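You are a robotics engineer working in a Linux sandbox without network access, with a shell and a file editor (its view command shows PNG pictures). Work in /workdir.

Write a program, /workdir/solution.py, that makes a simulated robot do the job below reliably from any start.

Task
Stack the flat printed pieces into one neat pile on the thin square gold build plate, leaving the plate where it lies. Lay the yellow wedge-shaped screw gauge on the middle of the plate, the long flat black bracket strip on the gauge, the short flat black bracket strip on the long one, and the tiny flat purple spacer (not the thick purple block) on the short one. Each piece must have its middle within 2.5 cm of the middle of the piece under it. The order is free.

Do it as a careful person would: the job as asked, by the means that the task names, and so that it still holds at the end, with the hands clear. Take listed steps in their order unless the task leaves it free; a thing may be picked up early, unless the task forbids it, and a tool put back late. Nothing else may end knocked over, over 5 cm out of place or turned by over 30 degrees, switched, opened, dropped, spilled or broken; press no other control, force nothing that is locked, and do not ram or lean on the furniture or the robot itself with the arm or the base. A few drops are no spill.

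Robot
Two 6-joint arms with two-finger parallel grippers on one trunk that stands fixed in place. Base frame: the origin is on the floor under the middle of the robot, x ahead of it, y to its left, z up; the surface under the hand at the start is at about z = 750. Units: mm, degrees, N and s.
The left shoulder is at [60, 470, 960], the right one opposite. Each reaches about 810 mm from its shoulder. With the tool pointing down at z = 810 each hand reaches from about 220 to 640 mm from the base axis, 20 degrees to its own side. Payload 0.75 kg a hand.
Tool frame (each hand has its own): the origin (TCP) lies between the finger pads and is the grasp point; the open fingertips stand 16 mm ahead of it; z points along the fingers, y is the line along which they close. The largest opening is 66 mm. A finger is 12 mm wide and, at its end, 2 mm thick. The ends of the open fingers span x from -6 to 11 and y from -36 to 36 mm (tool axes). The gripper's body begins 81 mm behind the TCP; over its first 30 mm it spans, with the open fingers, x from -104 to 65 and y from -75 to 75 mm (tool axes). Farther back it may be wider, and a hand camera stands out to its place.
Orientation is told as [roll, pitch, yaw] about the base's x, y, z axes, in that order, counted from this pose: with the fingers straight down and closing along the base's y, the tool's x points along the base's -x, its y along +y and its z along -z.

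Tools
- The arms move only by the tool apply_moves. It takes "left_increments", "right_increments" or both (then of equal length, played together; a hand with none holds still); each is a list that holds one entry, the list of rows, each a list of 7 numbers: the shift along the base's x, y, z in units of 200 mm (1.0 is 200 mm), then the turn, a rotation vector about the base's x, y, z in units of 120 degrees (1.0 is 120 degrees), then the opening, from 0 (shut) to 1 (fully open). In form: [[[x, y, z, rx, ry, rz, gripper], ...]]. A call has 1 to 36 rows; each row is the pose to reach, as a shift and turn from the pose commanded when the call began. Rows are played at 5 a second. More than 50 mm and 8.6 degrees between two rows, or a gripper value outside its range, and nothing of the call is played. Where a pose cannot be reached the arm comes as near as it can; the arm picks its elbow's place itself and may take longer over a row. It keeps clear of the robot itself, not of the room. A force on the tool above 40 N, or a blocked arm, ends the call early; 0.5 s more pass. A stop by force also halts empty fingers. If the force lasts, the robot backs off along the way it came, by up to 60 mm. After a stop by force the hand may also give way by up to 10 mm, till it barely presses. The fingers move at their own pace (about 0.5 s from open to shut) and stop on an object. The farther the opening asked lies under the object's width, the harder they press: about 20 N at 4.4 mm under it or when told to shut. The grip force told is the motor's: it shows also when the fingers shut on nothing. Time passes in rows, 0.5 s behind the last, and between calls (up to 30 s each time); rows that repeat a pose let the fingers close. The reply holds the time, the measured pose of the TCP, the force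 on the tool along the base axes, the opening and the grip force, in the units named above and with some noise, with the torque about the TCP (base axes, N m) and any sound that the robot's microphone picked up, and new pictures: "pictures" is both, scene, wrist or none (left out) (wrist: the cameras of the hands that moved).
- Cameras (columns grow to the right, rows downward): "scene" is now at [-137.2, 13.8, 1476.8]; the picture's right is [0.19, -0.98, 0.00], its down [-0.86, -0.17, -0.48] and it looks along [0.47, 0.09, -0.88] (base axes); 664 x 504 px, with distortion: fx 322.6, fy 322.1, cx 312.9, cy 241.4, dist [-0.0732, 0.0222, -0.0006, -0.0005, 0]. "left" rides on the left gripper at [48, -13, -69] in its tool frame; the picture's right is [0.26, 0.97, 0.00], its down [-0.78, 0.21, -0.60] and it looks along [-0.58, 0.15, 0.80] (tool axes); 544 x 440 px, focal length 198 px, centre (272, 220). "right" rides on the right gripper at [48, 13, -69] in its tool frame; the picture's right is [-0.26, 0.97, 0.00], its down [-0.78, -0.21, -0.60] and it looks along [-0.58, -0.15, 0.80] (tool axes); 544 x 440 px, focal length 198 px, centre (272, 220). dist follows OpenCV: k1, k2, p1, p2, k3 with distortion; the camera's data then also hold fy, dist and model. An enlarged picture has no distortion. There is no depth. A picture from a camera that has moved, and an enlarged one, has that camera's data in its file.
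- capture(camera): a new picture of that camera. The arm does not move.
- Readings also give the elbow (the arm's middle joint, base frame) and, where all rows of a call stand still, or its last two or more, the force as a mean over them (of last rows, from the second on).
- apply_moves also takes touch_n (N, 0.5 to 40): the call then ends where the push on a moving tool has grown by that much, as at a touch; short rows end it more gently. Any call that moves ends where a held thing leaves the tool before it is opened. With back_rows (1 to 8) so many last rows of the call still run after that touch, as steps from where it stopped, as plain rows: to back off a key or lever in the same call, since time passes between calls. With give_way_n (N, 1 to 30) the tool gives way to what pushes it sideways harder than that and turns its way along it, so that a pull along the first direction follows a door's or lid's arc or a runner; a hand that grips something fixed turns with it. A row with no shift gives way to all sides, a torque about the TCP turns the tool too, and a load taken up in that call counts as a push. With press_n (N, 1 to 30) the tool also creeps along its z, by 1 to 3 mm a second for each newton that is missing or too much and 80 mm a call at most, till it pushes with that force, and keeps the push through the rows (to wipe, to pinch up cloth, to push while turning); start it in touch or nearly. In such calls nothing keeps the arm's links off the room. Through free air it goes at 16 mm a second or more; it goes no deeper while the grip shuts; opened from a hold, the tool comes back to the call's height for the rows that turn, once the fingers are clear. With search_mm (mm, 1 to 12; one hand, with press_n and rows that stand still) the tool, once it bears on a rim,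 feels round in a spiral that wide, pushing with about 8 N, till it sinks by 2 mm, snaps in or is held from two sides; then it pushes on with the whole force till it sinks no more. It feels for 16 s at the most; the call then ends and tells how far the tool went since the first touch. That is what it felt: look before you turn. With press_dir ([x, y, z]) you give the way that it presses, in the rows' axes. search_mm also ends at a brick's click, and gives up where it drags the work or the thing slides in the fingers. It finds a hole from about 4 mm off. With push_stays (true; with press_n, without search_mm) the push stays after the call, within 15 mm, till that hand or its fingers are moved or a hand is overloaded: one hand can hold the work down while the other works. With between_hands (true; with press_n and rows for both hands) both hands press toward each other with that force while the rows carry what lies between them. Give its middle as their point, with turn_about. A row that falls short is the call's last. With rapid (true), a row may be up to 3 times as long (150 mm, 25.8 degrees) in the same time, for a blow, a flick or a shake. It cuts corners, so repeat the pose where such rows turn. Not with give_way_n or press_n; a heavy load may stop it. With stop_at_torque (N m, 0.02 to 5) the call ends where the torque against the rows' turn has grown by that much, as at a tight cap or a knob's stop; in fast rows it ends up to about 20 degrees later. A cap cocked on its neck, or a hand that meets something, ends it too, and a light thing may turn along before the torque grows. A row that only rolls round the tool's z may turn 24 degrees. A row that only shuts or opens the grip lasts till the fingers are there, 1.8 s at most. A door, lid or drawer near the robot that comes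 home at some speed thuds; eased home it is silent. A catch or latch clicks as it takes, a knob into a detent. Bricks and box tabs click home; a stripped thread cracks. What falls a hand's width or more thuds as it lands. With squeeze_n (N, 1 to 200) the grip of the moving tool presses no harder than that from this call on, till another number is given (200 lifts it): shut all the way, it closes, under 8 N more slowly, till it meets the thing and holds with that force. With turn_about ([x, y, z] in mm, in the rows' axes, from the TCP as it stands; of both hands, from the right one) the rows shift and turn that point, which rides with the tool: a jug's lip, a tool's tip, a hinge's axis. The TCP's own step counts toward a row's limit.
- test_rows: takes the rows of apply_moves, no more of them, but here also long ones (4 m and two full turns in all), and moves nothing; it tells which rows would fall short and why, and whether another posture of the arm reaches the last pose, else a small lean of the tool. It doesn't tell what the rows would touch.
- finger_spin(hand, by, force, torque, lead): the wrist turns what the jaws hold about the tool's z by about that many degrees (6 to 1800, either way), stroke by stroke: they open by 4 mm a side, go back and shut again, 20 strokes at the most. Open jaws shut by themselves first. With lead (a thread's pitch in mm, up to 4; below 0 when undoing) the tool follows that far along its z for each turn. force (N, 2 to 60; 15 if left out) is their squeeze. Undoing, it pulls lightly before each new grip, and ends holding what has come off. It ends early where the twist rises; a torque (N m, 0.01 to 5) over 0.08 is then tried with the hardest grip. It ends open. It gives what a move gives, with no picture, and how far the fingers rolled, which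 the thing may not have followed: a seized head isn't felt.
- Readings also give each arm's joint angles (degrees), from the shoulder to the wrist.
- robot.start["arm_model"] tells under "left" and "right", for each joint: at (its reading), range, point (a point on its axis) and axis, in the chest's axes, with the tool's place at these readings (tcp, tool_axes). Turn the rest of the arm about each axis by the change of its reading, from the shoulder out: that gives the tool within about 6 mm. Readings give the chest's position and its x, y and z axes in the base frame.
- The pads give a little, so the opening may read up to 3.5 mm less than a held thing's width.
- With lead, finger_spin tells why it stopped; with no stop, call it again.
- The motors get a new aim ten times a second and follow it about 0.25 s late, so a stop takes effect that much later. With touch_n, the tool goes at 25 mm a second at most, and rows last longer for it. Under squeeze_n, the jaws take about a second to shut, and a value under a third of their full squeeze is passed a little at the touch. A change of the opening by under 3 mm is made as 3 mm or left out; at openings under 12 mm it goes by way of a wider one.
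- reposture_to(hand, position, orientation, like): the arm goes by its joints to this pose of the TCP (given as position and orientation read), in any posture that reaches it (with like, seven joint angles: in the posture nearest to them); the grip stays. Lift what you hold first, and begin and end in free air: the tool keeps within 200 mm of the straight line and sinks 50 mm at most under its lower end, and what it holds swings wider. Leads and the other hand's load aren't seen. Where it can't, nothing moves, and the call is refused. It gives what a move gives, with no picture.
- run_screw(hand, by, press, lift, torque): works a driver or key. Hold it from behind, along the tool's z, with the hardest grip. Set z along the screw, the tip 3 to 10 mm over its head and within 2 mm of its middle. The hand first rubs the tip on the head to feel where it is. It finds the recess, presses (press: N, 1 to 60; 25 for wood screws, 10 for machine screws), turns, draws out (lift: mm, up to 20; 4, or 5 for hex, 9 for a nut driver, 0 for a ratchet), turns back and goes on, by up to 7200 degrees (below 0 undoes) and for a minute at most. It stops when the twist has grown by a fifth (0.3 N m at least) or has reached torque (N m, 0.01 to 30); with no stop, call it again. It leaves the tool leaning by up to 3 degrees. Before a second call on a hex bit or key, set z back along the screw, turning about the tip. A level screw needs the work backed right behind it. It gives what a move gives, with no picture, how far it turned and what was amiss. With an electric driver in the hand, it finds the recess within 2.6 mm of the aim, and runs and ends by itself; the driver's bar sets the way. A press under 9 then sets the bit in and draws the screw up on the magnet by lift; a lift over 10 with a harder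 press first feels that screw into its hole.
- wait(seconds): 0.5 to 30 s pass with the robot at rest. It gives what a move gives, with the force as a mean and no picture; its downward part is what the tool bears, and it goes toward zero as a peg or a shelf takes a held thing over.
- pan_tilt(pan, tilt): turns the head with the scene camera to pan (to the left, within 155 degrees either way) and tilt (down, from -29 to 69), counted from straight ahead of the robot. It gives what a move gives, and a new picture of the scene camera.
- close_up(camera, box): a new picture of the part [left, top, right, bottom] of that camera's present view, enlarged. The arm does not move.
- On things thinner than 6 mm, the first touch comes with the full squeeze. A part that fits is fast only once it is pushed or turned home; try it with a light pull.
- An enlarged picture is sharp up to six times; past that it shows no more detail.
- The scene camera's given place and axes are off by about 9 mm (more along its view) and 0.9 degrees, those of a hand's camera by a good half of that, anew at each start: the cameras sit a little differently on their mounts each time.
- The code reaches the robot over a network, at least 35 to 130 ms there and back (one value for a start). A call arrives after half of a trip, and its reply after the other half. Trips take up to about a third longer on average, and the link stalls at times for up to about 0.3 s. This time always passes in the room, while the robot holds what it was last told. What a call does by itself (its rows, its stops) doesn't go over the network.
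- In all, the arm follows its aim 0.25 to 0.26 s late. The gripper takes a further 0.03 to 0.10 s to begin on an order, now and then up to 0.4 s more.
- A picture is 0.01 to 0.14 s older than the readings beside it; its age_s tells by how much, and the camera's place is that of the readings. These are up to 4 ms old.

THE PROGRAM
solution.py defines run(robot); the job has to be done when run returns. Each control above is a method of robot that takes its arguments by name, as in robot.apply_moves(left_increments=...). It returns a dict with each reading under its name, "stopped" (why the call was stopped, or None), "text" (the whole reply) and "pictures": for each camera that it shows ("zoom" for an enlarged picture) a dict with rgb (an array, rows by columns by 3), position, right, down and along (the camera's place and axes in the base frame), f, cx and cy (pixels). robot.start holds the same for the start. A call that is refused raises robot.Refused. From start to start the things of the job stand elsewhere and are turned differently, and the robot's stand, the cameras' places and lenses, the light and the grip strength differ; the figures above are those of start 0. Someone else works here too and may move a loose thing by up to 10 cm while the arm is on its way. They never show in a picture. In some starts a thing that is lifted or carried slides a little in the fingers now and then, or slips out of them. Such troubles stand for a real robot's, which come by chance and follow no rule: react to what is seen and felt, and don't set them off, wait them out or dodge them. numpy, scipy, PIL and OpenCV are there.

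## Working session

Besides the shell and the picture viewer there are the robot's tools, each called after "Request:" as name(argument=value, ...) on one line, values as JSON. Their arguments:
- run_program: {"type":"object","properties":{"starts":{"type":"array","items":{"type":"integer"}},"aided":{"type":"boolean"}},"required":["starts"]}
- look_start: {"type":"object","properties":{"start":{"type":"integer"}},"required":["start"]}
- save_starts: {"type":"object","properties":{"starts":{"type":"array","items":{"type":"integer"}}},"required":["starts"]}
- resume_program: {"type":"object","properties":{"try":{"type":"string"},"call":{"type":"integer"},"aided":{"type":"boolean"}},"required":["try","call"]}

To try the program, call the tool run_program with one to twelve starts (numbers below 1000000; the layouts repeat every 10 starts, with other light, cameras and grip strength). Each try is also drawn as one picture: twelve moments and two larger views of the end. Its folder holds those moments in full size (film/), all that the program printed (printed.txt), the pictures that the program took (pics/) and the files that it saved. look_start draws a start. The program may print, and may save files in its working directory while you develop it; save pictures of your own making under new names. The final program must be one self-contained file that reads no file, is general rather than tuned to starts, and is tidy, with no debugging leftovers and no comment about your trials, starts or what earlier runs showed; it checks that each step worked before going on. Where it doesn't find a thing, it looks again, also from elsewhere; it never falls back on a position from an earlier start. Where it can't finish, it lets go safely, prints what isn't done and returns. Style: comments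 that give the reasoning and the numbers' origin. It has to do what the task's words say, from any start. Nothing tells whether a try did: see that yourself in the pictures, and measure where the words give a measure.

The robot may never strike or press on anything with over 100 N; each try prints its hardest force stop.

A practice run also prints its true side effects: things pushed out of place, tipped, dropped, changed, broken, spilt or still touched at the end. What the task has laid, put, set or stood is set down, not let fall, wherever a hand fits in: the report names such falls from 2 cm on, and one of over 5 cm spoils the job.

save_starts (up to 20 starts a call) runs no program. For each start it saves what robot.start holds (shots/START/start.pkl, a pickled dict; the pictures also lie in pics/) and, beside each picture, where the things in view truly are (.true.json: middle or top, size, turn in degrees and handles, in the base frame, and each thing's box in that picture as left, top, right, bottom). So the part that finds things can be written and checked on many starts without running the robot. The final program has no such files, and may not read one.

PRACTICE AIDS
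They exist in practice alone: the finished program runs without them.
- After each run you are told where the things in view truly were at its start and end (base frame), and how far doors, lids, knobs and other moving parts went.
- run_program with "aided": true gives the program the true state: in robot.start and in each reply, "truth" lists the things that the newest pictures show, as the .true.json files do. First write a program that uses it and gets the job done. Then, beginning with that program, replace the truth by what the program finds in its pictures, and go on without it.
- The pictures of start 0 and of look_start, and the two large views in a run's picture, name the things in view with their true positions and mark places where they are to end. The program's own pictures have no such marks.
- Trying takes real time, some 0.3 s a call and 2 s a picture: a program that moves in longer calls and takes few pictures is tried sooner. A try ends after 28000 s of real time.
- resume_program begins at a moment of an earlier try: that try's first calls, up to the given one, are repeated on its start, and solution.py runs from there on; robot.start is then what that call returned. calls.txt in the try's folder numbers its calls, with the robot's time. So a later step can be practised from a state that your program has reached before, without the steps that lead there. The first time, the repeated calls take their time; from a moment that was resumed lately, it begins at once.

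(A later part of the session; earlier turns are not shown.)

```bash
cd /workdir/dev; cat p2_shapes.py
```

```text
# ---------------------------------------------------------------------------
# The things of the job and how they are told in a picture.  Their measures
# are taken from enlarged pictures redrawn from above; each has its own x along
# its length and its origin at its middle.
# ---------------------------------------------------------------------------

Sighting = namedtuple("Sighting", "spot quality")

# A thing in the open has a quality of about 0.8; over a whole bench, chance gives up to 0.35.
SURE_ANYWHERE = 0.45


class Plan:
    """Pictures redrawn from straight above, on the level plane at height z."""

    def __init__(self, pictures, centre, half_size, z, step):
        self.step = step
        self.origin = np.asarray(centre, float) - half_size
        counts = (2 * np.broadcast_to(half_size, 2) / step).astype(int)
        grid = np.stack(np.meshgrid(np.arange(counts[0]), np.arange(counts[1])), axis=-1)
        points = at_height(self.origin + grid * step, z)
        self.layers = []
        self.seen = np.zeros(grid.shape[:2], bool)
        best_margin = np.full(grid.shape[:2], -np.inf)
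        self.source = np.zeros(grid.shape[:2], int)
        for index, picture in enumerate(pictures):
            pixels = picture.project(points).astype(np.float32)
            shown = picture.shows(pixels)
            if not shown.any():
                continue
            # Smooth first where the picture is finer than the plan, against grain.
            fineness = np.median(np.linalg.norm(np.gradient(pixels, axis=0), axis=-1)[shown])
            smooth = cv2.GaussianBlur(picture.rgb.astype(np.float32), (0, 0), max(0.3, 0.4 * fineness))
            self.layers.append((index, cv2.remap(smooth, pixels, None, cv2.INTER_LINEAR,
                                                 borderMode=cv2.BORDER_REPLICATE), shown))
            size = np.array(picture.hidden.shape[::-1])
            margin = np.where(shown, np.minimum(pixels, size - pixels).min(axis=-1), -np.inf)
            self.source[margin > best_margin] = index
            best_margin = np.maximum(margin, best_margin)
            self.seen |= shown

    def field(self, measure):
        """A measure of the colours, zero where nothing is seen.

        Each picture is measured by itself, as each has its own exposure.
        """
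        merged = np.zeros(self.seen.shape, np.complex64)
        for index, rgb, shown in self.layers:
            own = shown & (self.source == index)
            merged[own] = measure(rgb, shown, self.step)[own]
        return merged

    def sample(self, field, points):
        cells = (points - self.origin) / self.step
        return ndimage.map_coordinates(field, [cells[..., 1], cells[..., 0]], order=1)


def gold_or_not(rgb, shown, step):
    """+1 on yellow or gold, -1 elsewhere.

    The share of goldness in the brightness is about 0.5 on the plate and the
    gauge's bars, in shadow too, and under 0.15 on the bench.
    """
    share = goldness(rgb) / (rgb[..., :2].mean(axis=-1) + 25)
    warm = rgb[..., 0] > 0.8 * rgb[..., 1]           # not green
    return np.clip((share * warm - 0.25) / 0.08, -1, 1)


def yellow_stripes(rgb, shown, step):
    """Real part: +1 where it is more yellow than the 2.5 mm around, -1 where it is
    less, which holds in shadow, glare and blur alike.  Imaginary part: gold_or_not."""
    yellow = goldness(rgb)
    detail = yellow - cv2.GaussianBlur(yellow, (0, 0), 2.5 / step)
    # Grain alone swings by about 3 grey levels.
    swing = np.sqrt(cv2.GaussianBlur(detail ** 2, (0, 0), 2.5 / step) + 3 ** 2)
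    return np.clip(detail / swing, -1, 1) + 1j * gold_or_not(rgb, shown, step)


def purple(rgb, shown, step):
    """1 on purple: blue far above green, and red not below green as it is in blue."""
    red, green, blue = np.moveaxis(rgb, -1, 0)
    return (blue - green > 0.22 * blue + 8) & (red > 0.95 * green) & (blue > red)


def colourful(rgb, shown, step):
    """1 where the colours differ by more than a colour cast explains."""
    return np.ptp(rgb, axis=-1) > 0.3 * rgb.max(axis=-1) + 10


def edge_directions(rgb, shown, step):
    """Edges as complex numbers: size 0 to 1, angle twice that of the edge.

    A black strip may be lighter or darker than the bench beside it, but its
    edges are sharp where the bench's mottling is soft.  Doubling the angle
    makes both signs of contrast count alike; taking off the broad slope
    leaves out mottling, glare and shadows.
    """
    grey = np.sqrt(rgb.mean(axis=-1) + 10)
    detail = cv2.GaussianBlur(grey, (0, 0), 0.8) - cv2.GaussianBlur(grey, (0, 0), 2.5 / step)
    slope = np.gradient(detail, axis=1) + 1j * np.gradient(detail, axis=0)
    grain = np.percentile(np.abs(slope[shown]), 30) + 1e-3
    # Pooling over half a millimetre joins the upper and lower edge of a side face.
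    pooled, strength = (ndimage.gaussian_filter(part, 0.45 / step) for part in (slope ** 2, np.abs(slope) ** 2))
    return -pooled / (strength + grain ** 2)


class Thing:
    """A flat thing that is found by laying a pattern of marks over a plan.

    Each mark is a point and the value that the thing's `measure` has there.
    Marks come in groups of equal weight, so that a thing's ends and holes
    count as much as its long sides.
    """

    symmetry = 360.0      # the turn after which it looks the same
    spin = 0              # how fast a mark's value turns with the thing
    grip_yaw = 0.0        # the fingers' plane, from its own x
    grip_shifts = (0,)    # where along that plane it may be held
    step = 0.7            # the plan's fineness for a wide search
    sure = SURE_ANYWHERE  # the quality from which a sighting near a known spot is believed
    least_in_view = 0.25  # the share of a group's marks that must be seen for it to count

    def __init__(self, name, outline, thickness, groups):
        self.name, self.outline, self.thickness = name, np.array(outline, float), thickness
        self.radius = np.linalg.norm(self.outline, axis=1).max()
        self.points = np.concatenate([points for points, _ in groups])
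        self.values = np.concatenate([values for _, values in groups])
        self.weights = np.concatenate([np.full(len(points), 1 / len(points) / len(groups))
                                       for points, _ in groups])
        self.groups = np.repeat(np.arange(len(groups)), [len(points) for points, _ in groups])

    def agreement(self, plan, field, spot):
        """How well each mark agrees with the plan, from -1 to 1."""
        values = self.values * np.exp(1j * self.spin * np.radians(spot[2]))
        return (plan.sample(field, to_bench(Spot(*spot), self.points)) * values.conj()).real

    def candidates(self, plan, field, yaws, allowed, count=4):
        """The best few spots over the whole plan, by correlation."""
        pad = int(self.radius / plan.step) + 2
        shape = [fft.next_fast_len(size + pad) for size in field.shape]
        spectrum = fft.fft2(field, shape)
        best = np.full(field.shape, -np.inf, np.float32)
        best_yaw = np.zeros(field.shape)
        for yaw in yaws:
            pattern = np.zeros(shape, np.complex64)
            cells = np.round(to_bench(Spot(0, 0, yaw), self.points) / plan.step).astype(int)
            np.add.at(pattern, (cells[:, 1], cells[:, 0]),
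                      self.weights * self.values * np.exp(1j * self.spin * np.radians(yaw)))
            score = fft.ifft2(spectrum * fft.fft2(pattern).conj()).real
            score = score[:field.shape[0], :field.shape[1]]
            best_yaw[score > best] = yaw
            best = np.maximum(best, score)
        best[~allowed] = -np.inf
        for _ in range(count):
            row, column = np.unravel_index(best.argmax(), best.shape)
            if np.isfinite(best[row, column]):
                yield Spot(*(plan.origin + plan.step * np.array([column, row])), best_yaw[row, column])
            cv2.circle(best, (int(column), int(row)), int(5 / plan.step) + 1, -np.inf, -1)

    def polish(self, plan, field, spot):
        """Climb to the best agreement nearby, in ever smaller strides."""
        spot = np.array(spot)
        moves = np.array(list(itertools.product((0, -1, 1), repeat=3)))
        moves = moves * plan.step * [1, 1, np.degrees(1 / self.radius)]
        for stride in (1, 1, 0.5, 0.5, 0.25):
            tries = spot + stride * moves
            spot = max(tries, key=lambda pose: self.weights @ self.agreement(plan, field, pose))
        return Spot(*spot)

    def judge(self, plan, field, spot, needed):
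        """Quality of a spot: halfway between its mean group and its worst group in view.

        Unless all are needed, one group in five may be lost, as in the hand's shadow.
        """
        in_view = plan.sample(plan.seen.astype(np.float32), to_bench(spot, self.points))
        counted = np.bincount(self.groups, in_view) > self.least_in_view * np.bincount(self.groups)
        if counted.mean() < needed:
            return 0.0
        sums = np.bincount(self.groups, self.agreement(plan, field, spot))
        means = np.sort(sums[counted] / np.bincount(self.groups, in_view)[counted])
        return (means.mean() + means[len(means) // 5 if needed < 1 else 0]) / 2

    def find(self, pictures, centre, reach, base_z, yaw=0.0, yaw_reach=180.0, needed=1.0):
        """The best Sighting with its middle within `reach` of `centre`, or None.

        `base_z` is the height of what the thing lies on, `needed` the share of
        its groups of marks that must be in view.
        """
        step = self.step if np.max(reach) > 60 else self.step / 2
        plan = Plan(pictures, centre, np.add(reach, self.radius), base_z + self.thickness, step)
        field = plan.field(self.measure)
        border = int(self.radius / step)
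        allowed = np.zeros(field.shape, bool)
        allowed[border:-border, border:-border] = True
        # Between two yaws tried, the farthest mark moves by three cells.
        yaw_step = np.degrees(3 * step / self.radius)
        yaw_reach = min(yaw_reach, self.symmetry / 2)
        yaws = yaw + np.arange(-yaw_reach, yaw_reach + yaw_step / 2, yaw_step)
        spots = [self.polish(plan, field, spot) for spot in self.candidates(plan, field, yaws, allowed)]
        sightings = [Sighting(spot, self.judge(plan, field, spot, needed)) for spot in spots]
        best = max(sightings, key=lambda sighting: sighting.quality, default=None)
        return best if best and best.quality >= self.sure else None


def cells_within(outline, spacing):
    low, high = outline.min(axis=0), outline.max(axis=0)
    grid = itertools.product(*(np.arange(a + spacing / 2, b, spacing) for a, b in zip(low, high)))
    return np.array([point for point in grid if gap_to(outline, point) < -0.4])


class Plate(Thing):
    """192 x 182 mm with a tab of 8 mm at one end: gold inside, anything else around."""

    measure = staticmethod(gold_or_not)
    step = 3.0
    least_in_view = 0.1   # a hand just over it sees little of the rim

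    def __init__(self):
        outline = np.array([(-96, -91), (96, -91), (96, -34), (104, -22.5),
                            (104, 22.5), (96, 34), (96, 91), (-96, 91)], float)
        # Only a band along the rim is looked at, so a pile on it does no harm.
        points, directions = along_lines(sides(outline), 6, inset=2)
        inward = directions[:, ::-1] * [-1, 1]
        inside = np.concatenate([points + depth * inward for depth in (2, 6, 12, 24)])
        outside = np.concatenate([points - depth * inward for depth in (2, 6, 12)])
        super().__init__("gold build plate", outline, 1.0,
                         [(inside, np.ones(len(inside))), (outside, -np.ones(len(outside)))])
        # The corners are rounded by 3 mm, so the straight edges end short of them.
        self.rim, self.rim_directions = along_lines(sides(outline), 4, inset=4)


class Gauge(Thing):
    """A black-topped wedge with fifteen yellow bars, each as long as its number."""

    measure = staticmethod(yellow_stripes)
    grip_yaw = 9.0        # half the wedge's angle, so both fingers bear alike
    grip_shifts = (0, 8, -8, -16)        # well short of where it flares out
    LENGTHS = (4, 6, 8, 10, 12, 14, 15, 16, 18, 20, 22, 25, 30, 35, 40)

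    def __init__(self):
        outline = np.array([(-45.5, 0), (45.5, 0), (45.5, 52.2), (38.9, 52.2), (26.4, 39.7),
                            (23.3, 37.2), (17.3, 34.8), (-45.5, 14.3)])
        points = cells_within(outline, 0.9)
        bar = np.clip(np.round((points[:, 0] + 40.8) / 5.83), 0, 14).astype(int)
        aside = np.abs(points[:, 0] + 40.8 - 5.83 * bar)
        beyond = points[:, 1] - np.array(self.LENGTHS)[bar]
        bars, ribs = (aside < 1.4) & (beyond < -0.5), (aside > 2.0) & (beyond < 0)
        # The middle is taken between that of the wedge's waist (14.6 mm from its
        # straight side) and that of the box around it (26.1 mm).
        outline, points = outline - (0, 18.6), points - (0, 18.6)
        super().__init__("screw gauge", outline, 3.0,
                         [(points[part], np.full(part.sum(), value))
                          for part, value in ((bars, 1), (ribs, -1), (bars, 1j), (beyond > 0.5, -1j))])


class Bracket(Thing):
    """A black strip, 2 mm thick, with holes of 3.4 mm along it."""

    measure = staticmethod(edge_directions)
    symmetry = 180.0
    spin = 2
    sure = 0.35           # black on black and in shadow, it has only about 0.5

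    def __init__(self, name, length, width, holes):
        outline = rectangle(length, width)
        lines = [along_lines([side], 1.0, inset=1.5) for side in sides(outline)]
        around = np.array([heading(angle) for angle in range(0, 360, 30)])
        for half in np.array_split(holes, 2):
            lines.append((np.concatenate([1.7 * around + (x, 0) for x in half]),
                          np.tile(around[:, ::-1] * [-1, 1], (len(half), 1))))
        super().__init__(name, outline, 2.0,
                         [(points, (directions @ [1, 1j]) ** 2) for points, directions in lines])
        self.grip_shifts = [shift for shift in range(-24, 25, 8) if abs(shift) < length / 4]

    def judge(self, plan, field, spot, needed):
        """Two edges a strip's width apart are a bracket only with grey between them."""
        spine = to_bench(spot, np.linspace(self.outline[0], self.outline[1], 20) * (0.9, 0))
        coloured = plan.sample(plan.field(colourful).real, spine).mean() > 0.3
        return 0.0 if coloured else super().judge(plan, field, spot, needed)


class Spacer:
    """Two purple blocks in a row, 24 x 10 mm in all.

    Its size tells it from the thick purple block and from purple filament.
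    """

    name = "purple spacer"
    outline = rectangle(24, 10)
    thickness, radius, grip_yaw, grip_shifts = 7.0, 13.0, 0.0, (0,)

    def find(self, pictures, centre, reach, base_z, yaw=0.0, yaw_reach=180.0, needed=1.0):
        """As Thing.find.  At half its height, its blur by perspective is even."""
        step = 0.5 if np.max(reach) > 60 else 0.25
        plan = Plan(pictures, centre, np.add(reach, self.radius), base_z + self.thickness / 2, step)
        mask = ndimage.binary_opening(plan.field(purple).real > 0.5, iterations=round(1 / step))
        # Widening by 4 mm joins the two blocks across the dark bridge between them.
        labels, count = ndimage.label(ndimage.distance_transform_edt(~mask) * step < 4)
        sightings = []
        for label in range(1, count + 1):
            points = np.argwhere(mask & (labels == label))[:, ::-1] * step + plan.origin
            (x, y), (length, width), angle = cv2.minAreaRect(points.astype(np.float32))
            if width > length:
                length, width, angle = width, length, angle + 90
            if 21.5 < length < 33 and 6 < width < 18 and 80 < len(points) * step ** 2 < 420:
                spot = Spot(x, y, yaw + wrap(angle - yaw, 180))
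                sightings.append(Sighting(spot, 1 - abs(length - 26) / 26))
        return max(sightings, key=lambda sighting: sighting.quality, default=None)


PLATE = Plate()
GAUGE = Gauge()
LONG = Bracket("long flat bracket", 110, 16, (-49, -16.3, 16.3, 49))
SHORT = Bracket("short flat bracket", 44, 13, (-16, 16))
SPACER = Spacer()
PILE = (PLATE, GAUGE, LONG, SHORT, SPACER)       # from the bottom up
```

```bash
cd /workdir/dev; cat p3_arm.py p4_calib.py
```

```text
# ---------------------------------------------------------------------------
# An arm.  Its poses are those of the point between the fingertips, as they
# truly are once the joints' offsets have been found.
# ---------------------------------------------------------------------------

TIPS = np.array([2.5, 0.0, 16.0])    # middle of the fingers' end edges, tool frame
TIP_HALF_WIDTH = 5.0                 # a finger's end edge is 10 mm long
FULL_OPENING = 66.0
TURNING_JOINTS = [0, 1, 3, 4, 5, 6]  # the third of the seven readings is no joint

# Of 606 mm from shoulder to wrist.  With the elbow any straighter, its friction
# alone reads as nearly the 40 N at which the arm is stopped.
WRIST_REACH = 575.0

# The angle by which friction lets each joint trail its command, as the joint
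# readings show it.  Taken on the low side, so that leading a joint does not overshoot.
SLACK = np.array([0.12, 1.05, 0.22, 0.02, 0.15, 0.12])


class Trouble(Exception):
    """A step did not work out; the job takes a new look and goes on from there."""


def tool_axes(yaw, lean=0.0):
    """Fingers closing on the level, across `yaw`, and pointing `lean` ahead of down."""
    return turn(yaw * UP) @ turn([0, -lean, 0]) @ FINGERS_DOWN


def finger_edges(opening):
    """Three edges of each finger that the hand camera sees against the bench.

    Tool frame, measured over the plate: the outer ridge, the end and the far
    rim of the pad, directed so that the finger lies to their right.
    """
    half = opening / 2
    lines = np.array([[(10.4, half + 7.9, 2), (7.6, half + 2.1, 15.5)],
                      [(6.5, half, 16), (-1.3, half, 16)],
                      [(-2.7, half + 0.1, 15), (-7.0, half + 1.3, 2)]])
    return along_lines([*lines[:, ::-1], *(lines * (1, -1, 1))], 1.2)


def finger_bodies(opening):
    """Corners of each finger and of its holder in the tool frame, about 1 mm oversize."""
    finger = [(8.5, -0.7, 17), (8.5, 3, 17), (-3.5, -0.7, 17), (-3.5, 3, 17),
              (22, 5, -50), (22, 32, -50), (-26, 5, -50), (-26, 32, -50)]
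    holder = list(itertools.product((-22, 22), (12, 70), (-30, -60)))
    return [(np.array(body) + (0, opening / 2, 0)) * (1, side, 1)
            for body in (finger, holder) for side in (1, -1)]


class Arm:
    def __init__(self, robot, side):
        self.robot, self.side = robot, side
        self.outward = 1 if side == "left" else -1
        model = robot.start["arm_model"][side]
        chest = np.array(robot.start["chest position"])
        self.model_angles, self.limits, self.pivots, self.hinges = (
            np.array(model[key], float)[TURNING_JOINTS] for key in ("at", "range", "point", "axis"))
        self.pivots += chest
        self.hinges /= np.linalg.norm(self.hinges, axis=1, keepdims=True)
        self.model_tcp = chest + model["tcp"]
        self.model_axes = Rotation.from_matrix(np.array(model["tool_axes"]).T).as_matrix()
        self.shoulder = self.pivots[1]
        self.wrist_to_tcp = np.linalg.norm(self.model_tcp - self.pivots[4])
        self.offsets = np.zeros(6)       # true minus read joint angles
        self.mount = np.zeros(6)         # the camera's shift and turn from its told pose
        self.take_reply(robot.start)
        self.command = self.read_pose()
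        self.lead = np.zeros(6)          # where each joint's command stands within its slack
        self.grip = FULL_OPENING
        self.parked = False
        self.camera = Shot(self, robot.start["pictures"][side])      # for aiming close-ups

    # -- kinematics

    def forward(self, angles):
        """TCP, tool axes and the 6 x 6 rates of both by the joints."""
        rotation, shift = np.eye(3), np.zeros(3)
        pivots, hinges = [], []
        turns = turn(self.hinges * (angles - self.model_angles)[:, None])
        for pivot, hinge, joint_turn in zip(self.pivots, self.hinges, turns):
            pivots.append(rotation @ pivot + shift)
            hinges.append(rotation @ hinge)
            shift = shift + rotation @ (pivot - joint_turn @ pivot)
            rotation = rotation @ joint_turn
        tcp = rotation @ self.model_tcp + shift
        rates = np.vstack([np.radians(np.cross(hinges, tcp - np.array(pivots))).T, np.array(hinges).T])
        return tcp, rotation @ self.model_axes, rates

    def inverse(self, tcp, axes, angles):
        """The joint angles for a pose, found from nearby ones."""
        for _ in range(40):
            at_tcp, at_axes, rates = self.forward(angles)
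            miss = np.concatenate([tcp - at_tcp, turn_between(at_axes, axes)])
            if np.abs(miss).max() < 0.005:
                return angles
            step = np.linalg.solve(rates.T @ rates + 1e-4 * np.eye(6), rates.T @ miss)
            angles = angles + step / max(1.0, np.abs(step).max() / 10)
        raise Trouble(f"the {self.side} arm cannot reach {np.round(tcp)}")

    def overreach(self, tips, axes):
        """By how much the wrist would be too far from the shoulder."""
        wrist = tips - axes @ (TIPS + self.wrist_to_tcp * UP)
        return np.linalg.norm(wrist - self.shoulder) - WRIST_REACH

    def within_reach(self, tips, axes):
        """These tips, drawn toward the shoulder as far as they must be."""
        inward = at_height(-heading(self.direction_to(tips)), 0)
        while self.overreach(tips, axes) > 0 and inward @ (self.shoulder - tips) > 100:
            tips = tips + 3 * inward
        return tips

    def direction_to(self, point):
        return bearing(np.asarray(point[:2]) - self.shoulder[:2])

    # -- readings

    def reading(self, name):
        return self.reply[f"{self.side}_{name}"]

    def read_pose(self):
        axes = Rotation.from_euler("xyz", self.reading("orientation"), degrees=True).as_matrix()
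        return np.array(self.reading("position")), axes @ FINGERS_DOWN

    def take_reply(self, reply):
        """The pose is told more finely than the joints, so these are taken from it."""
        self.reply = reply
        self.angles = self.inverse(*self.read_pose(),
                                   np.array(self.reading("joint angles"))[TURNING_JOINTS])

    def pose(self):
        """True place of the fingertips and true tool axes."""
        tcp, axes, _ = self.forward(self.angles + self.offsets)
        return tcp + axes @ TIPS, axes

    def spot(self):
        tips, axes = self.pose()
        return Spot(tips[0], tips[1], bearing(axes[:, 1]) - 90)

    # -- pictures

    def shoot(self, around=None):
        """A Shot of the hand camera, enlarged onto the points `around` if given."""
        if around is None:
            return Shot(self, self.robot.capture(camera=self.side)["pictures"][self.side])
        box = self.camera.placed(self.angles + self.offsets, self.mount).box_around(around)
        return Shot(self, self.robot.close_up(camera=self.side, box=box)["pictures"]["zoom"])

    def shoot_fingers(self):
        """A Shot enlarged onto the fingertips, with 30 mm to spare for the mount's error."""
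        tips, axes = self.pose()
        return self.shoot([tips + axes @ (x, y, 0) for x, y in rectangle(50, 90)])

    # -- moving

    def play(self, commands):
        """Send TCP poses as rows, in as many calls as they need."""
        self.parked = False
        for first in range(0, len(commands), 36):
            batch = commands[first:first + 36]
            tcp, axes = self.command
            rows = [[*((to_tcp - tcp) / 200), *(turn_between(axes, to_axes) / 120),
                     self.grip / FULL_OPENING] for to_tcp, to_axes in batch]
            self.take_reply(self.robot.apply_moves(**{f"{self.side}_increments": [rows]}))
            self.command = batch[-1]
            if self.reply["stopped"]:
                self.command = self.read_pose()
                raise Trouble(f"the {self.side} arm was stopped: {self.reply['stopped']}")

    def move(self, tips, axes=None, stride=25.0):
        """Take the fingertips along a straight line, `stride` mm a row.

        The line starts where the hand truly is, and each joint is led by as
        much as it trails, so a second call makes up what the first one missed.
        """
        start, start_axes = self.pose()
        swing = turn_between(start_axes, start_axes if axes is None else axes)
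        count = int(max(np.linalg.norm(tips - start) / stride, np.linalg.norm(swing) / 5)) + 1
        angles = first_angles = self.angles
        lead = self.lead
        sag = self.inverse(*self.command, angles) - lead - angles
        commands = []
        for share in np.arange(1, count + 1) / count:
            row_axes = turn(share * swing) @ start_axes
            row_tcp = start + share * (tips - start) - row_axes @ TIPS
            change = self.inverse(row_tcp, row_axes, angles + self.offsets) - self.offsets - angles
            angles = angles + change
            # A joint that turns back is led across its slack within a few times
            # its own travel: at once on a long move, warily on a small correction.
            lead = np.clip(lead + 2 * change, -SLACK, SLACK)
            commands.append(self.forward(angles + sag + lead)[:2])
        self.play(commands + commands[-1:])
        trace('   J', self.side[0], count, 'want', np.round(angles - first_angles, 2), 'got', np.round(self.angles - first_angles, 2), 'trail', np.round(self.angles - (angles + sag + lead), 2))
        # A joint that has just turned is at the end of its slack.
        turned = self.angles - first_angles
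        self.lead = np.clip(lead + angles - self.angles, -SLACK, SLACK)
        at_end = (np.abs(turned) > 0.2) & (turned * change > 0)
        self.lead[at_end] = (np.sign(turned) * SLACK)[at_end]

    def rise_to(self, z):
        tips, _ = self.pose()
        if tips[2] < z - 5:
            self.move(at_height(tips[:2], z))

        """Open or shut on the spot; four rows let the fingers get there."""
        self.grip = float(np.clip(opening, 0, FULL_OPENING))
        self.play([self.command] * 4)

    def come_close(self, tips, axes):
        """Lower the fingertips to about 4 mm over `tips`, and within 3 mm of it sideways.

        Each step makes up the last one's sideways miss.  That is not done any
        lower, where it could drag something: the hand goes up again instead.
        """
        for _ in range(4):
            for height in (14, 10, 7, 5.5, 4.5, 3.5):
                miss = self.pose()[0] - tips
                if miss[2] > height + 2.5 or miss[2] > 3 and np.linalg.norm(miss[:2]) > 1.2:
                    self.move(tips + min(height, miss[2] - 0.5) * UP, axes, stride=5)
                    trace('down', np.round(self.pose()[0] - tips, 1), self.reading('ft_force'))
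            if np.linalg.norm((self.pose()[0] - tips)[:2]) < 3:
                return
            trace('retry descent')
            self.move(self.pose()[0] + 14 * UP, stride=5)
        raise Trouble(f"the {self.side} hand does not come to rest over its aim")

    def touch_down(self, tips, axes):
        """Lower the fingertips onto what is expected at `tips`, and press lightly.

        The hand is in touch when it stops sinking and the force has grown over
        the friction's share, or, as a stretched arm gives by 1 mm for each
        newton, when it stays 4 mm behind.
        """
        self.come_close(tips, axes)
        # A correction may have turned the shoulder back, which would seem like a touch.
        angles = self.inverse(*self.command, self.angles)
        angles[1] += SLACK[1] - self.lead[1]
        self.lead[1] = SLACK[1]
        free_command = self.forward(angles)[:2]
        self.play([free_command] * 2)
        behind, friction = 0.0, max(self.reading("ft_force")[2], 4.0)
        trace('ready', np.round(self.pose()[0] - tips, 1), self.reading('ft_force'))
        while self.pose()[0][2] > tips[2] - 10:
            z = self.pose()[0][2]
            self.play([(self.command[0] - 1.2 * UP, self.command[1])] * 2)
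            sunk, force = z - self.pose()[0][2], self.reading("ft_force")[2]
            trace('touch', self.side, np.round(self.pose()[0] - tips, 1), round(sunk, 2), self.reading('ft_force'), np.round(turn_between(axes, self.pose()[1]), 1))
            if sunk > 0.4:
                behind, friction, free_command = 0.0, min(force, friction + 0.5), self.command
                continue
            behind += 1.2 - sunk
            if behind > 4 or force > friction + 3:
                # Back to the last command that still sank: fingers that shut under a push jolt.
                return self.play([free_command] * 2)
        raise Trouble(f"the {self.side} hand felt nothing under it")

    def lift_off(self):
        """After touch_down, come just clear, so that the fingers drag nothing.

        Friction keeps up the push till the shoulder has crossed its slack, so
        that joint alone is drawn back, in steps of 1 to 2 mm, till the hand rises.
        """
        z = self.pose()[0][2]
        angles = self.inverse(*self.command, self.angles)
        angles[1] -= 1.6 * SLACK[1]
        for _ in range(12):
            angles[1] -= 0.2
            self.play([self.forward(angles)[:2]])
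            trace('liftoff', round(self.pose()[0][2] - z, 2))
            if self.pose()[0][2] > z + 0.4:
                break
        self.lead[1] = -SLACK[1]

    def park(self):
        """High up at the arm's own side, out of the scene camera's view of the bench."""
        if self.parked:
            return
        tcp = np.array([300.0, 400.0 * self.outward, BENCH_Z + 250])
        self.rise_to(BENCH_Z + 90)
        self.move(tcp + FINGERS_DOWN @ TIPS, FINGERS_DOWN)
        # Rows count from the commanded pose, which no reading tells.  This sets it outright.
        self.take_reply(self.robot.reposture_to(hand=self.side, position=tcp.tolist(), orientation=[0, 0, 0],
                                                like=list(self.reading("joint angles"))))
        self.command, self.parked = (tcp, FINGERS_DOWN), True


class Shot:
    """A hand camera's picture, with the joint angles and the opening at that moment."""

    def __init__(self, arm, data):
        self.arm, self.data = arm, data
        self.angles, self.opening = arm.angles, arm.reading("gripper_width")
        told = Picture(data)
        tcp, axes, _ = arm.forward(self.angles)
        self.camera_place, self.camera_axes = (told.place - tcp) @ axes, axes.T @ told.axes

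    def in_tool_frame(self, mount):
        return Picture(self.data, self.camera_place + mount[:3], turn(mount[3:]) @ self.camera_axes)

    def placed(self, angles, mount):
        """The picture in the base frame, for these true joint angles and this camera mount."""
        tcp, axes, _ = self.arm.forward(angles)
        local = self.in_tool_frame(mount)
        return Picture(self.data, tcp + axes @ local.place, axes @ local.axes)

    def picture(self):
        """The picture as well placed as is known by now, with the fingers masked."""
        picture = self.placed(self.angles + self.arm.offsets, self.arm.mount)
        picture.hidden = self.in_tool_frame(self.arm.mount).without(finger_bodies(self.opening)).hidden
        return picture
# ---------------------------------------------------------------------------
# Calibration.  The hands lie several degrees from where they are read, which
# is too much for pinching a strip 2 mm thick.  Fixed offsets of the joints
# account for nearly all of it; they and the cameras' true mounts are found
# from views of the plate, whose size is known, and of the fingers against it.
# ---------------------------------------------------------------------------

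# How far each unknown is expected to be off (after the task's figures).
PLATE_SPREAD = [60, 60, 20, 2]                   # x, y, yaw, bench height
OFFSET_SPREAD = [0.7, 0.5, 0.5, 2.0, 1.5, 3.0]   # shoulder to wrist
MOUNT_SPREAD = [5, 4, 6, 0.4, 0.4, 0.4]          # shift, turn
SCENE_SPREAD = [6, 6, 20, 0.8, 0.8, 0.8]         # in the camera's own axes


def gold_image(picture, blur):
    return cv2.GaussianBlur(goldness(picture.rgb), (0, 0), blur)


def scene_picture(data, mount):
    told = Picture(data)
    return Picture(data, told.place + told.axes @ mount[:3], told.axes @ turn(mount[3:]))


def finger_edge_set(shot, part):
    """The fingers' edges in a close-up; `part` of the unknowns is the camera's mount."""
    points, directions = finger_edges(shot.opening)

    def where(unknowns):
        picture = shot.in_tool_frame(unknowns[part])
        return picture.project(points), picture.project(points + directions)

    picture = Picture(shot.data)
    return Edges(picture, gold_image(picture, 1.5), where, 2.0)


def plate_edge_set(picture, placed, reach):
    """The plate's rim in a picture; `placed` gives its camera for the unknowns."""
    def where(unknowns):
        spot, z, camera = Spot(*unknowns[:3]), unknowns[3] + PLATE.thickness, placed(unknowns)
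        return [camera.project(at_height(to_bench(spot, points), z))
                for points in (PLATE.rim, PLATE.rim + PLATE.rim_directions)]

    return Edges(picture, gold_image(picture, 0.8), where, reach)


def find_mount(finger_shots):
    """The camera's mount from close-ups of the fingers over the plate.

    It may be off by more than a finger's width, so all shifts are tried first
    for the one with gold outside the fingers' edges and dark inside.
    """
    edge_sets = [finger_edge_set(shot, slice(0, 6)) for shot in finger_shots]
    shifts = np.array(list(itertools.product(np.arange(-16, 16.1, 1.0), repeat=3)))
    contrast = 0
    for shot, edges in zip(finger_shots, edge_sets):
        normals = edge_normals(*edges.where(np.zeros(6)))[::2]
        points = finger_edges(shot.opening)[0][::2]
        pixels = shot.in_tool_frame(np.zeros(6)).project(points - shifts[:, None])
        outer, inner = (ndimage.map_coordinates(edges.image, (pixels + aside * normals).T[::-1],
                                                order=0, mode="nearest") for aside in (-6, 6))
        contrast = contrast + np.clip(outer - inner, -40, 40).sum(axis=0)
    start = np.concatenate([shifts[contrast.argmax()], np.zeros(3)])
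    mount, tally = fit_edges(edge_sets, start, np.zeros(6), np.array(MOUNT_SPREAD), (8, 6, 4, 3, 3))
    trace('mount', np.round(mount, 1), tally.T.tolist())
    if tally[:, 1].sum() < 0.6 * len(edge_sets) * len(finger_edges(0)[0]):
        raise Trouble("the fingers were not made out against the plate")
    return mount


def calibrate(arms, plate_shots, finger_shots, scene_views, plate):
    """Fit everything at once.  Sets the arms' offsets and mounts, and returns
    the plate's spot, the bench's height and the scene camera's mount."""
    spread = np.concatenate([PLATE_SPREAD, SCENE_SPREAD] + [OFFSET_SPREAD + MOUNT_SPREAD] * len(arms))
    start = np.zeros(len(spread))
    edge_sets = [plate_edge_set(Picture(data), lambda values, data=data: scene_picture(data, values[4:10]), 2.5)
                 for data in scene_views]
    parts = {arm: (slice(10 + 12 * index, 16 + 12 * index), slice(16 + 12 * index, 22 + 12 * index))
             for index, arm in enumerate(arms)}
    for arm, (offsets, mount) in parts.items():
        start[mount] = arm.mount
        edge_sets += [finger_edge_set(shot, mount) for shot in finger_shots[arm]]
        edge_sets += [plate_edge_set(shot.picture(), lambda values, shot=shot, offsets=offsets, mount=mount:
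                                     shot.placed(shot.angles + values[offsets], values[mount]), 1.0)
                      for shot in plate_shots[arm]]
    # The plate is so nearly square that the first guess may be a quarter turn out.
    for quarter in (0, 90, -90, 180):
        expected = np.zeros(len(spread))
        expected[:4] = start[:4] = plate.x, plate.y, plate.yaw + quarter, BENCH_Z
        found, tally = fit_edges(edge_sets, start, expected, spread, (36, 28, 20, 14, 9, 6, 4, 3, 3, 3))
        trace('calib', quarter, np.round(found[:10], 1), tally.T.tolist())
        if tally[:, 1].sum() > 0.7 * tally[:, 0].sum():
            for arm, (offsets, mount) in parts.items():
                arm.offsets, arm.mount = found[offsets], found[mount]
                trace('  ', arm.side, np.round(arm.offsets, 2), np.round(arm.mount, 1))
            return Spot(*found[:3]), found[3], found[4:10]
    raise Trouble("the views of the plate do not agree")
```

```bash
cd /workdir/dev; cat p5_job.py
```

```text
# ---------------------------------------------------------------------------
# The job.
# ---------------------------------------------------------------------------

# Heights of the fingertips over what they are going for.
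LOOK_HEIGHT = 75.0       # the hand camera takes in all that is within 10 cm
HOVER_HEIGHT = 22.0      # over a complete pile (15 mm), with room for the arm's sag
CARRY_HEIGHT = 28.0      # over the bench; low, so that what slips does not fall far

# The part of the bench within the arms' reach, and six enlargements that cover it.
BENCH_MIDDLE, BENCH_REACH = np.array([400.0, 0.0]), np.array([220.0, 440.0])
TILES = list(itertools.product((290, 480), (280, 0, -280)))
TILE = rectangle(230, 310)

LEANS = range(0, 31, 3)  # leaning the fingers ahead gains about 4 mm of reach a degree
ROUNDS = 20              # each mishap takes one

# How a piece is to be taken: `hold` is the hand's spot in the piece's own axes,
# `width` the piece's there, `margin` how far beside it each finger comes down,
# and `yaws` the hand's where it takes the piece and where it sets it down.
Grip = namedtuple("Grip", "thing arm hold width margin lean yaws")


def combine(spot, inner):
    """The spot on the bench of something that lies at `inner` in the axes of `spot`."""
    return Spot(*to_bench(spot, middle(inner)), wrap(spot.yaw + inner.yaw))


def relative(spot, other):
    """Where `other` lies in the axes of `spot`."""
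    return Spot(*to_own(spot, middle(other)), wrap(other.yaw - spot.yaw))


def distance(spot, other):
    return np.linalg.norm(middle(spot) - middle(other))


def support_of(thing):
    return PILE[PILE.index(thing) - 1]


def body_of(thing, spot, base_z):
    """The corners of a piece, a millimetre oversize."""
    outline = to_bench(spot, thing.outline + np.sign(thing.outline))
    return np.concatenate([at_height(outline, z) for z in (base_z, base_z + thing.thickness)])


def least_lean(arm, hands, z):
    """The least lean with which an arm reaches all these spots, or infinity."""
    return next((lean for lean in LEANS if all(
        arm.overreach(at_height(middle(hand), z), tool_axes(hand.yaw, lean)) < 0 for hand in hands)), np.inf)


class Job:
    def __init__(self, robot):
        self.robot = robot
        self.arms = [Arm(robot, "left"), Arm(robot, "right")]
        self.bench_z = BENCH_Z
        self.scene_mount = np.zeros(6)
        self.calibrated = False
        self.spots = {}          # where things were last seen
        self.homes = {}          # where they were first seen
        self.order = list(PILE)  # as they may lie on each other: what was carried last is on top
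        self.grip = None         # the grip last planned
        self.taken_at = None     # the pose in which it shut, till it lets go
        self.failed = []         # the grips that each round ended with

    # -- what lies where

    def outline(self, thing):
        return to_bench(self.spots[thing], thing.outline)

    def tops(self, things):
        """Outline and height of each of these things, given from the bottom up."""
        tops = []
        for thing in filter(self.spots.get, things):
            z = self.height_at(middle(self.spots[thing]), tops)
            tops.append((self.outline(thing), z + thing.thickness))
        return tops

    def height_at(self, point, tops):
        return max([self.bench_z] + [z for outline, z in tops if gap_to(outline, point) < 0])

    def base_z(self, thing, spot=None):
        """The height of what a thing lies on, or would lie on at another spot."""
        below = self.order[:self.order.index(thing)]
        return self.height_at(middle(spot or self.spots[thing]), self.tops(below))

    def above(self, thing):
        """The known pieces that would be on top if they overlapped this thing."""
        return list(filter(self.spots.get, self.order[self.order.index(thing) + 1:]))

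    def uncovered(self, thing, pictures):
        """The pictures less all that may be hidden of this thing by other pieces."""
        bodies = [body_of(other, self.spots[other], self.base_z(other)) for other in self.above(thing)]
        return [picture.without(bodies) for picture in pictures]

    def is_laid(self, thing):
        """Whether a piece lies along its support, safe from tipping and well within the task's 25 mm.

        The gauge's middle is open to 10 mm of doubt, which leaves 15.  A piece is
        held to less while nothing lies on it, so that it is not in doubt later.
        """
        support = support_of(thing)
        if thing not in self.spots or support not in self.spots or thing not in self.above(support):
            return False
        covered = any(overlap(self.outline(thing), self.outline(other)) for other in self.above(thing))
        off_middle, askew, inside = (15, 35, 0) if covered else (10, 20, 2.5)
        place = relative(self.spots[support], self.spots[thing])
        return (np.linalg.norm(middle(place)) < off_middle and gap_to(support.outline, middle(place)) < -inside
                and (support is PLATE or abs(wrap(place.yaw - support.grip_yaw, 180)) < askew))

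    def still_to_lay(self):
        return list(itertools.dropwhile(self.is_laid, PILE[1:]))

    def in_the_way(self, thing):
        """The loose pieces that lie on this one, where it is to go, or on one of those; from the top down."""
        goal, found = to_bench(self.goal(thing), thing.outline), []
        for other in filter(self.spots.get, sorted(self.still_to_lay(), key=self.order.index)):
            areas = [self.outline(lower) for lower in found]
            if other is not thing:
                areas += [goal, self.outline(thing)] if other in self.above(thing) else [goal]
            if any(overlap(self.outline(other), area) for area in areas):
                found.append(other)
        return found[::-1]

    # -- looking

    def clear_away(self, but=None):
        for arm in self.arms:
            if arm is not but:
                arm.park()

    def scene_views(self):
        """Enlargements of the whole bench, with the hands out of the way."""
        self.clear_away()
        whole = scene_picture(self.robot.pan_tilt(pan=0, tilt=56)["pictures"]["scene"], self.scene_mount)
        boxes = [whole.box_around(at_height(TILE + tile, self.bench_z)) for tile in TILES]
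        return [self.robot.close_up(camera="scene", box=box)["pictures"]["zoom"] for box in boxes]

    def view_plate(self, arm, plate):
        """Shots of the plate in four postures, between which every joint turns, and of the fingers."""
        yaw = arm.direction_to(middle(plate))

        def go(back, height, twist=0):
            axes = tool_axes(yaw + twist * arm.outward)
            tips = at_height(middle(plate) - back * heading(yaw), BENCH_Z + height)
            arm.move(arm.within_reach(tips, axes), axes)

        arm.set_grip(40)
        go(0, 165)
        plate_shots = [arm.shoot()]
        # The scene camera's guess may be 4 cm out; the fingers must come over the plate.
        sighting = PLATE.find([plate_shots[0].picture()], middle(plate), 150, BENCH_Z)
        if not sighting:
            raise Trouble(f"the {arm.side} hand does not see the plate")
        plate = sighting.spot
        go(35, 55)
        plate_shots.append(arm.shoot())
        finger_shots = [arm.shoot_fingers()]
        arm.set_grip(20)
        finger_shots.append(arm.shoot_fingers())
        arm.set_grip(FULL_OPENING)
        arm.mount = find_mount(finger_shots)
        for posture in ((0, 110, -50), (170, 130, 90)):
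            go(*posture)
            plate_shots.append(arm.shoot())
        arm.park()
        return plate, plate_shots, finger_shots

    def calibrate(self, scene_views):
        pictures = [Picture(data) for data in scene_views]
        sighting = PLATE.find(pictures, BENCH_MIDDLE, BENCH_REACH, BENCH_Z)
        plate = sighting.spot if sighting else Spot(*BENCH_MIDDLE, 0)
        plate_shots, finger_shots = {}, {}
        for arm in self.arms:
            plate, plate_shots[arm], finger_shots[arm] = self.view_plate(arm, plate)
        plate, self.bench_z, self.scene_mount = calibrate(self.arms, plate_shots, finger_shots,
                                                          scene_views, plate)
        self.spots = {PLATE: plate}
        self.calibrated = True

    def find_again(self, thing, pictures, reach, yaw_reach=25.0, needed=0.6):
        """Look for a thing near where it was, and note where it is."""
        spot = self.spots[thing]
        sighting = thing.find(self.uncovered(thing, pictures), middle(spot), reach, self.base_z(thing),
                              spot.yaw, yaw_reach, needed)
        trace('again', thing.name, reach, np.round(spot, 1), round(self.base_z(thing), 1), '->', sighting and (np.round(sighting.spot, 1), round(sighting.quality, 2)))
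        if sighting:
            self.spots[thing] = sighting.spot
        return bool(sighting)

    def find_anywhere(self, thing, pictures, centre=BENCH_MIDDLE, reach=BENCH_REACH):
        """Every part must be in view: the end of the long bracket would pass for half a short one."""
        sighting = thing.find(self.uncovered(thing, pictures), centre, reach, self.bench_z)
        trace('anywhere', thing.name, sighting and (np.round(sighting.spot, 1), round(sighting.quality, 2)))
        if not sighting or sighting.quality < SURE_ANYWHERE:
            return False
        self.spots[thing] = sighting.spot
        self.homes.setdefault(thing, sighting.spot)
        return True

    def search_by_hand(self, thing):
        """Look over the bench with the hand cameras, which see what the scene camera cannot."""
        for arm in self.arms:
            self.clear_away(but=arm)
            arm.grip = FULL_OPENING
            for x, y in ((280, 370), (450, 370), (450, 220), (280, 220), (280, 70), (450, 70)):
                point, axes = np.array([x, y * arm.outward]), tool_axes(0)
                arm.move(arm.within_reach(at_height(point + (40, 0), self.bench_z + 140), axes), axes)
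                pictures = [arm.shoot(at_height(point + rectangle(280, 280), self.bench_z)).picture()]
                if self.find_anywhere(thing, pictures, point, 100):
                    self.find_again(thing, pictures, 15)
                    return self.clear_away()
        raise Trouble(f"the {thing.name} is not to be seen")

    def survey(self):
        """Find the things with the hands clear, from the top down, so that what covers each is known."""
        views = self.scene_views()
        if not self.calibrated:
            self.calibrate(views)
        pictures = [scene_picture(data, self.scene_mount) for data in views]
        unmoved, newly_found = [], []
        for thing in reversed(self.order):
            before = self.spots.get(thing)
            if before and self.find_again(thing, pictures, 12):
                if distance(before, self.spots[thing]) < 5:
                    unmoved.append(thing)
            elif self.find_anywhere(thing, pictures):
                newly_found.append(thing)
            elif before and any(gap_to(self.outline(thing), middle(self.spots[other])) < 0 for other in unmoved):
                # Too little of it shows, but it has not left from under a piece that has not moved.
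                unmoved.append(thing)
            else:
                self.spots.pop(thing, None)
        # Only now is it known at what height each of these lies.
        for thing in reversed(newly_found):
            self.find_again(thing, pictures, 12)
        if PLATE not in self.spots:
            self.search_by_hand(PLATE)
        while self.still_to_lay() and self.still_to_lay()[0] not in self.spots:
            self.search_by_hand(self.still_to_lay()[0])

    def look_at(self, arm, thing, reach):
        """Find a thing in an enlarged picture of the hand camera."""
        square = rectangle(2, 2) * (thing.radius + reach) + middle(self.spots[thing])
        return self.find_again(thing, [arm.shoot(at_height(square, self.base_z(thing))).picture()], reach)

    # -- planning

    def goal(self, thing):
        """Each piece is laid along the one under it.  The gauge sets that line: square
        to the plate, unless both arms reach the middle better at another angle."""
        support = support_of(thing)
        x, y, yaw = self.spots[support]
        if support is not PLATE:
            return Spot(x, y, yaw + support.grip_yaw)

        def cost(angle):
            line = Spot(x, y, wrap(yaw + angle, 180))
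            return (max(least_lean(arm, [line], self.bench_z) for arm in self.arms)
                    + abs(wrap(angle, 90)) / 15 + abs(line.yaw) / 100)

        return Spot(x, y, wrap(yaw + min(range(0, 180, 10), key=cost), 180) - thing.grip_yaw)

    def holds(self, thing):
        """The ways to pinch a piece, each as cost, hold, width and margin.

        It is held across, near its middle; lengthwise only if its sides are blocked.
        """
        spot, base_z = self.spots[thing], self.base_z(thing)
        tops = self.tops([other for other in self.order if other is not thing])
        for cost, shift, twist in [(abs(shift) / 8, shift, 0) for shift in thing.grip_shifts] + [(10, 0, 90)]:
            line = Spot(*(shift * heading(thing.grip_yaw)), thing.grip_yaw + twist)
            chord = [y for y in np.arange(-60, 60, 0.25) if gap_to(thing.outline, to_bench(line, (0, y))) < 0]
            width, hold = chord[-1] - chord[0], combine(line, Spot(0, (chord[0] + chord[-1]) / 2, 0))

            def highest(gaps):
                points = [(x, side * (width / 2 + gap)) for x in (-7, 0, 7) for side in (1, -1) for gap in gaps]
                return max(self.height_at(point, tops) for point in to_bench(combine(spot, hold), points))

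            def drawback(margin):
                # Anything higher than the piece's underside is in the fingers' way, and
                # fingers that land lower would take the piece's support with it.
                misfit = max(0, highest(np.arange(0.5, margin + 4)) - base_z) + max(0, base_z - highest([margin + 1]))
                return 2 * (6 - margin) + 30 * misfit / thing.thickness

            margin = min((6.0, 4.5, 3.0, 2.0), key=drawback)
            if width + 2 * margin <= FULL_OPENING:
                yield cost + drawback(margin), hold, width, margin

    def plan_grip(self, thing, goal):
        """The best hold, arm and lean.  The lean is the same at both ends, so the piece stays level."""
        options = []
        for (cost, hold, width, margin), arm, flip, goal_flip in itertools.product(
                self.holds(thing), self.arms, (0, 180), (0, 180)):
            hold = Spot(hold.x, hold.y, hold.yaw + flip)
            ends = [combine(self.spots[thing], hold), combine(combine(goal, Spot(0, 0, goal_flip)), hold)]
            twists = [wrap(end.yaw - arm.direction_to(middle(end))) for end in ends]
            lean = least_lean(arm, ends, self.bench_z)
            # The last joint turns 175 degrees either way from the arm's own line.
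            if np.isfinite(lean) and np.abs(twists).max() < 160:
                cost += (lean + np.abs(twists).sum() / 40 + abs(twists[0] - twists[1]) / 40
                         + abs(wrap(ends[0].yaw - arm.spot().yaw)) / 200 - arm.outward * ends[0].y / 50)
                # Fingers that lean toward the wedge's wide end ride up over its sides.
                if thing is GAUGE and abs(wrap(hold.yaw)) < 90:
                    cost += 4 * max(0, lean - 3)
                # What fails again and again is tried the other way round, with other views and shadows.
                yaws = np.array([end.yaw for end in ends])
                cost += 1.5 * sum((np.abs(wrap(yaws - grip.yaws)) < 45).sum()
                                  for grip in self.failed if (grip.thing, grip.arm) == (thing, arm))
                options.append((cost, Grip(thing, arm, hold, width, margin, lean, yaws)))
        if not options:
            raise Trouble(f"neither arm reaches both the {thing.name} and its place")
        return min(options, key=lambda option: option[0])[1]

    # -- handling

    def hand_pose(self, grip, spot, z):
        """Fingertips and tool axes that hold a piece at this spot, with its underside at z."""
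        hand = combine(spot, grip.hold)
        # A leaning finger's end edge touches with its rear corner.
        lift = TIP_HALF_WIDTH * np.sin(np.radians(grip.lean))
        return at_height(middle(hand), z + lift), tool_axes(hand.yaw, grip.lean)

    def as_brought(self, grip, goal):
        """A piece's goal, turned end for end if that is how the hand brings it."""
        return min((goal, combine(goal, Spot(0, 0, 180))),
                   key=lambda spot: abs(wrap(spot.yaw + grip.hold.yaw - grip.yaws[1])))

    def approach(self, thing, goal):
        """Come down over a piece in stages, looking at each, as it may be moved meanwhile."""
        height = LOOK_HEIGHT
        for _ in range(8):
            grip = self.grip = self.plan_grip(thing, goal)
            arm, before = grip.arm, self.spots[thing]
            trace('grip', thing.name, arm.side, np.round(grip.hold, 1), np.round([*grip[3:6], *grip.yaws], 1))
            self.clear_away(but=arm)
            tips, axes = self.hand_pose(grip, before, self.base_z(thing) + height)
            arm.rise_to(tips[2])
            arm.grip = FULL_OPENING if height == LOOK_HEIGHT else grip.width + 2 * grip.margin
            if height == LOOK_HEIGHT:
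                arm.move(arm.within_reach(tips, axes), axes)
                if not self.look_at(arm, thing, 25):
                    raise Trouble(f"the {thing.name} is not where it was")
            else:
                arm.move(tips, axes, stride=15)
                if not self.look_at(arm, thing, 12):
                    height = LOOK_HEIGHT
                    continue
            shift, twist = distance(before, self.spots[thing]), abs(wrap(before.yaw - self.spots[thing].yaw))
            if height == HOVER_HEIGHT and shift < 4 and twist < 8:
                return grip
            height = HOVER_HEIGHT if shift < 25 else LOOK_HEIGHT
        raise Trouble(f"the {thing.name} does not stay in one place")

    def take(self, thing, goal):
        grip = self.approach(thing, goal)
        arm, base_z = grip.arm, self.base_z(thing)
        pose = self.hand_pose(grip, self.spots[thing], base_z)
        arm.touch_down(*pose)
        self.taken_at = pose
        trace('eased back', np.round(arm.pose()[0] - pose[0], 1), arm.reading('ft_force'))
        arm.set_grip(0)
        trace('shut', arm.reading('gripper_width'), arm.reading('grasp_force'), np.round(arm.pose()[0] - pose[0], 1))
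        arm.lift_off()
        # The pads give by up to 3.5 mm.
        if not -4.5 < arm.reading("gripper_width") - grip.width < 3.5:
            self.open_and_rise(arm)
            raise Trouble(f"the fingers did not close on the {thing.name}")
        del self.spots[thing]
        self.order.sort(key=lambda other: other is thing)
        arm.move(at_height(pose[0][:2], max(self.bench_z + CARRY_HEIGHT, base_z + 15)), stride=8)
        self.check_hold(grip)
        return grip

    def is_holding(self, grip):
        return grip.width / 2 < grip.arm.reading("gripper_width")

    def check_hold(self, grip):
        trace('hold', grip.arm.reading('gripper_width'), np.round(grip.arm.pose()[0], 1))
        if not self.is_holding(grip):
            raise Trouble(f"the {grip.thing.name} has slipped out")

    def look_before_laying(self, grip):
        """Hold the piece beside the pile and make sure that this is still in its place."""
        thing, arm, support = grip.thing, grip.arm, support_of(grip.thing)
        tips, axes = self.hand_pose(grip, self.as_brought(grip, self.goal(thing)), self.bench_z + CARRY_HEIGHT)
        side = axes[:, 1] * np.sign(axes[:, 1] @ (arm.shoulder - tips))
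        arm.move(arm.within_reach(tips + 32 * side - 10 * axes[:, 0] * (1, 1, 0), axes), axes)
        self.check_hold(grip)
        square = rectangle(2, 2) * (support.radius + 10) + middle(self.spots[support])
        carried = body_of(thing, combine(arm.spot(), relative(grip.hold, Spot(0, 0, 0))), arm.pose()[0][2] - 1)
        picture = arm.shoot(at_height(square, self.bench_z)).picture().without([carried])
        # From so low down a finger hides half of the pile.  That will do to confirm it, and
        # to aim at a narrow bracket; the plate and the gauge were measured better before.
        before = self.spots[support]
        if not self.find_again(support, [picture], 8, yaw_reach=6, needed=0.3):
            raise Trouble(f"the {support.name} is not where it was")
        if not isinstance(support, Bracket):
            self.spots[support] = before

    def open_and_rise(self, arm):
        """Empty fingers stay shut: they may rest on a piece, and would flip it as they open."""
        opening = arm.reading("gripper_width")
        if opening > 3:
            arm.set_grip(opening + 12)
        self.taken_at = None
        trace('opened', np.round(arm.pose()[0], 1))
        arm.move(arm.pose()[0] + 15 * UP, stride=5)

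    def set_down(self, arm, tips, axes):
        """Lower a piece till it lies, let go of it there and draw the fingers up."""
        arm.move(at_height(tips[:2], max(arm.pose()[0][2], tips[2] + 14)), axes)
        arm.touch_down(tips, axes)
        arm.lift_off()
        trace('eased', np.round(arm.pose()[0] - tips, 1), arm.reading('gripper_width'))
        self.open_and_rise(arm)

    def put(self, grip, goal):
        """Set a carried piece down at its goal and see where it has come to lie."""
        thing, arm, goal = grip.thing, grip.arm, self.as_brought(grip, goal)
        tips, axes = self.hand_pose(grip, goal, self.base_z(thing, goal))
        self.set_down(arm, tips, axes)
        self.spots[thing] = goal
        arm.grip = FULL_OPENING
        arm.move(arm.within_reach(tips + 45 * UP, axes), axes)
        if not self.look_at(arm, thing, 15):
            raise Trouble(f"the {thing.name} is not seen where it was set down")

    def lay(self, thing):
        """Add a piece to the pile, after putting back whatever a mishap has left in its way."""
        for other in self.in_the_way(thing):
            self.put(self.take(other, self.homes[other]), self.homes[other])
        grip = self.take(thing, self.goal(thing))
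        self.look_before_laying(grip)
        self.put(grip, self.goal(thing))
        if not self.is_laid(thing):
            raise Trouble(f"the {thing.name} does not lie in the middle of the {support_of(thing).name}")

    def let_go(self):
        """After a mishap: put what is still held back where it came from, and lift the fingers clear."""
        if self.grip:
            self.failed.append(self.grip)
        if self.taken_at and self.is_holding(self.grip):
            self.set_down(self.grip.arm, *self.taken_at)
        self.grip = self.taken_at = None
        for arm in self.arms:
            if arm.grip == 0:
                # The opening does not tell empty fingers from a strip caught by its faces.
                arm.rise_to(self.bench_z + 15)
                arm.set_grip(20)
            arm.rise_to(self.bench_z + LOOK_HEIGHT)


def run(robot):
    job = Job(robot)
    # The last round only lets go and looks.
    for rounds_left in range(ROUNDS, -1, -1):
        try:
            job.let_go()
            job.survey()
            if not job.still_to_lay():
                print("The pile is complete.")
                return
            if rounds_left:
                for thing in itertools.takewhile(job.spots.get, job.still_to_lay()):
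                    job.lay(thing)
        except (Trouble, robot.Refused) as trouble:
            print(f"Taking a new look: {trouble}.")
    print("Not done. Still to be laid:", ", ".join(thing.name for thing in job.still_to_lay()))
```

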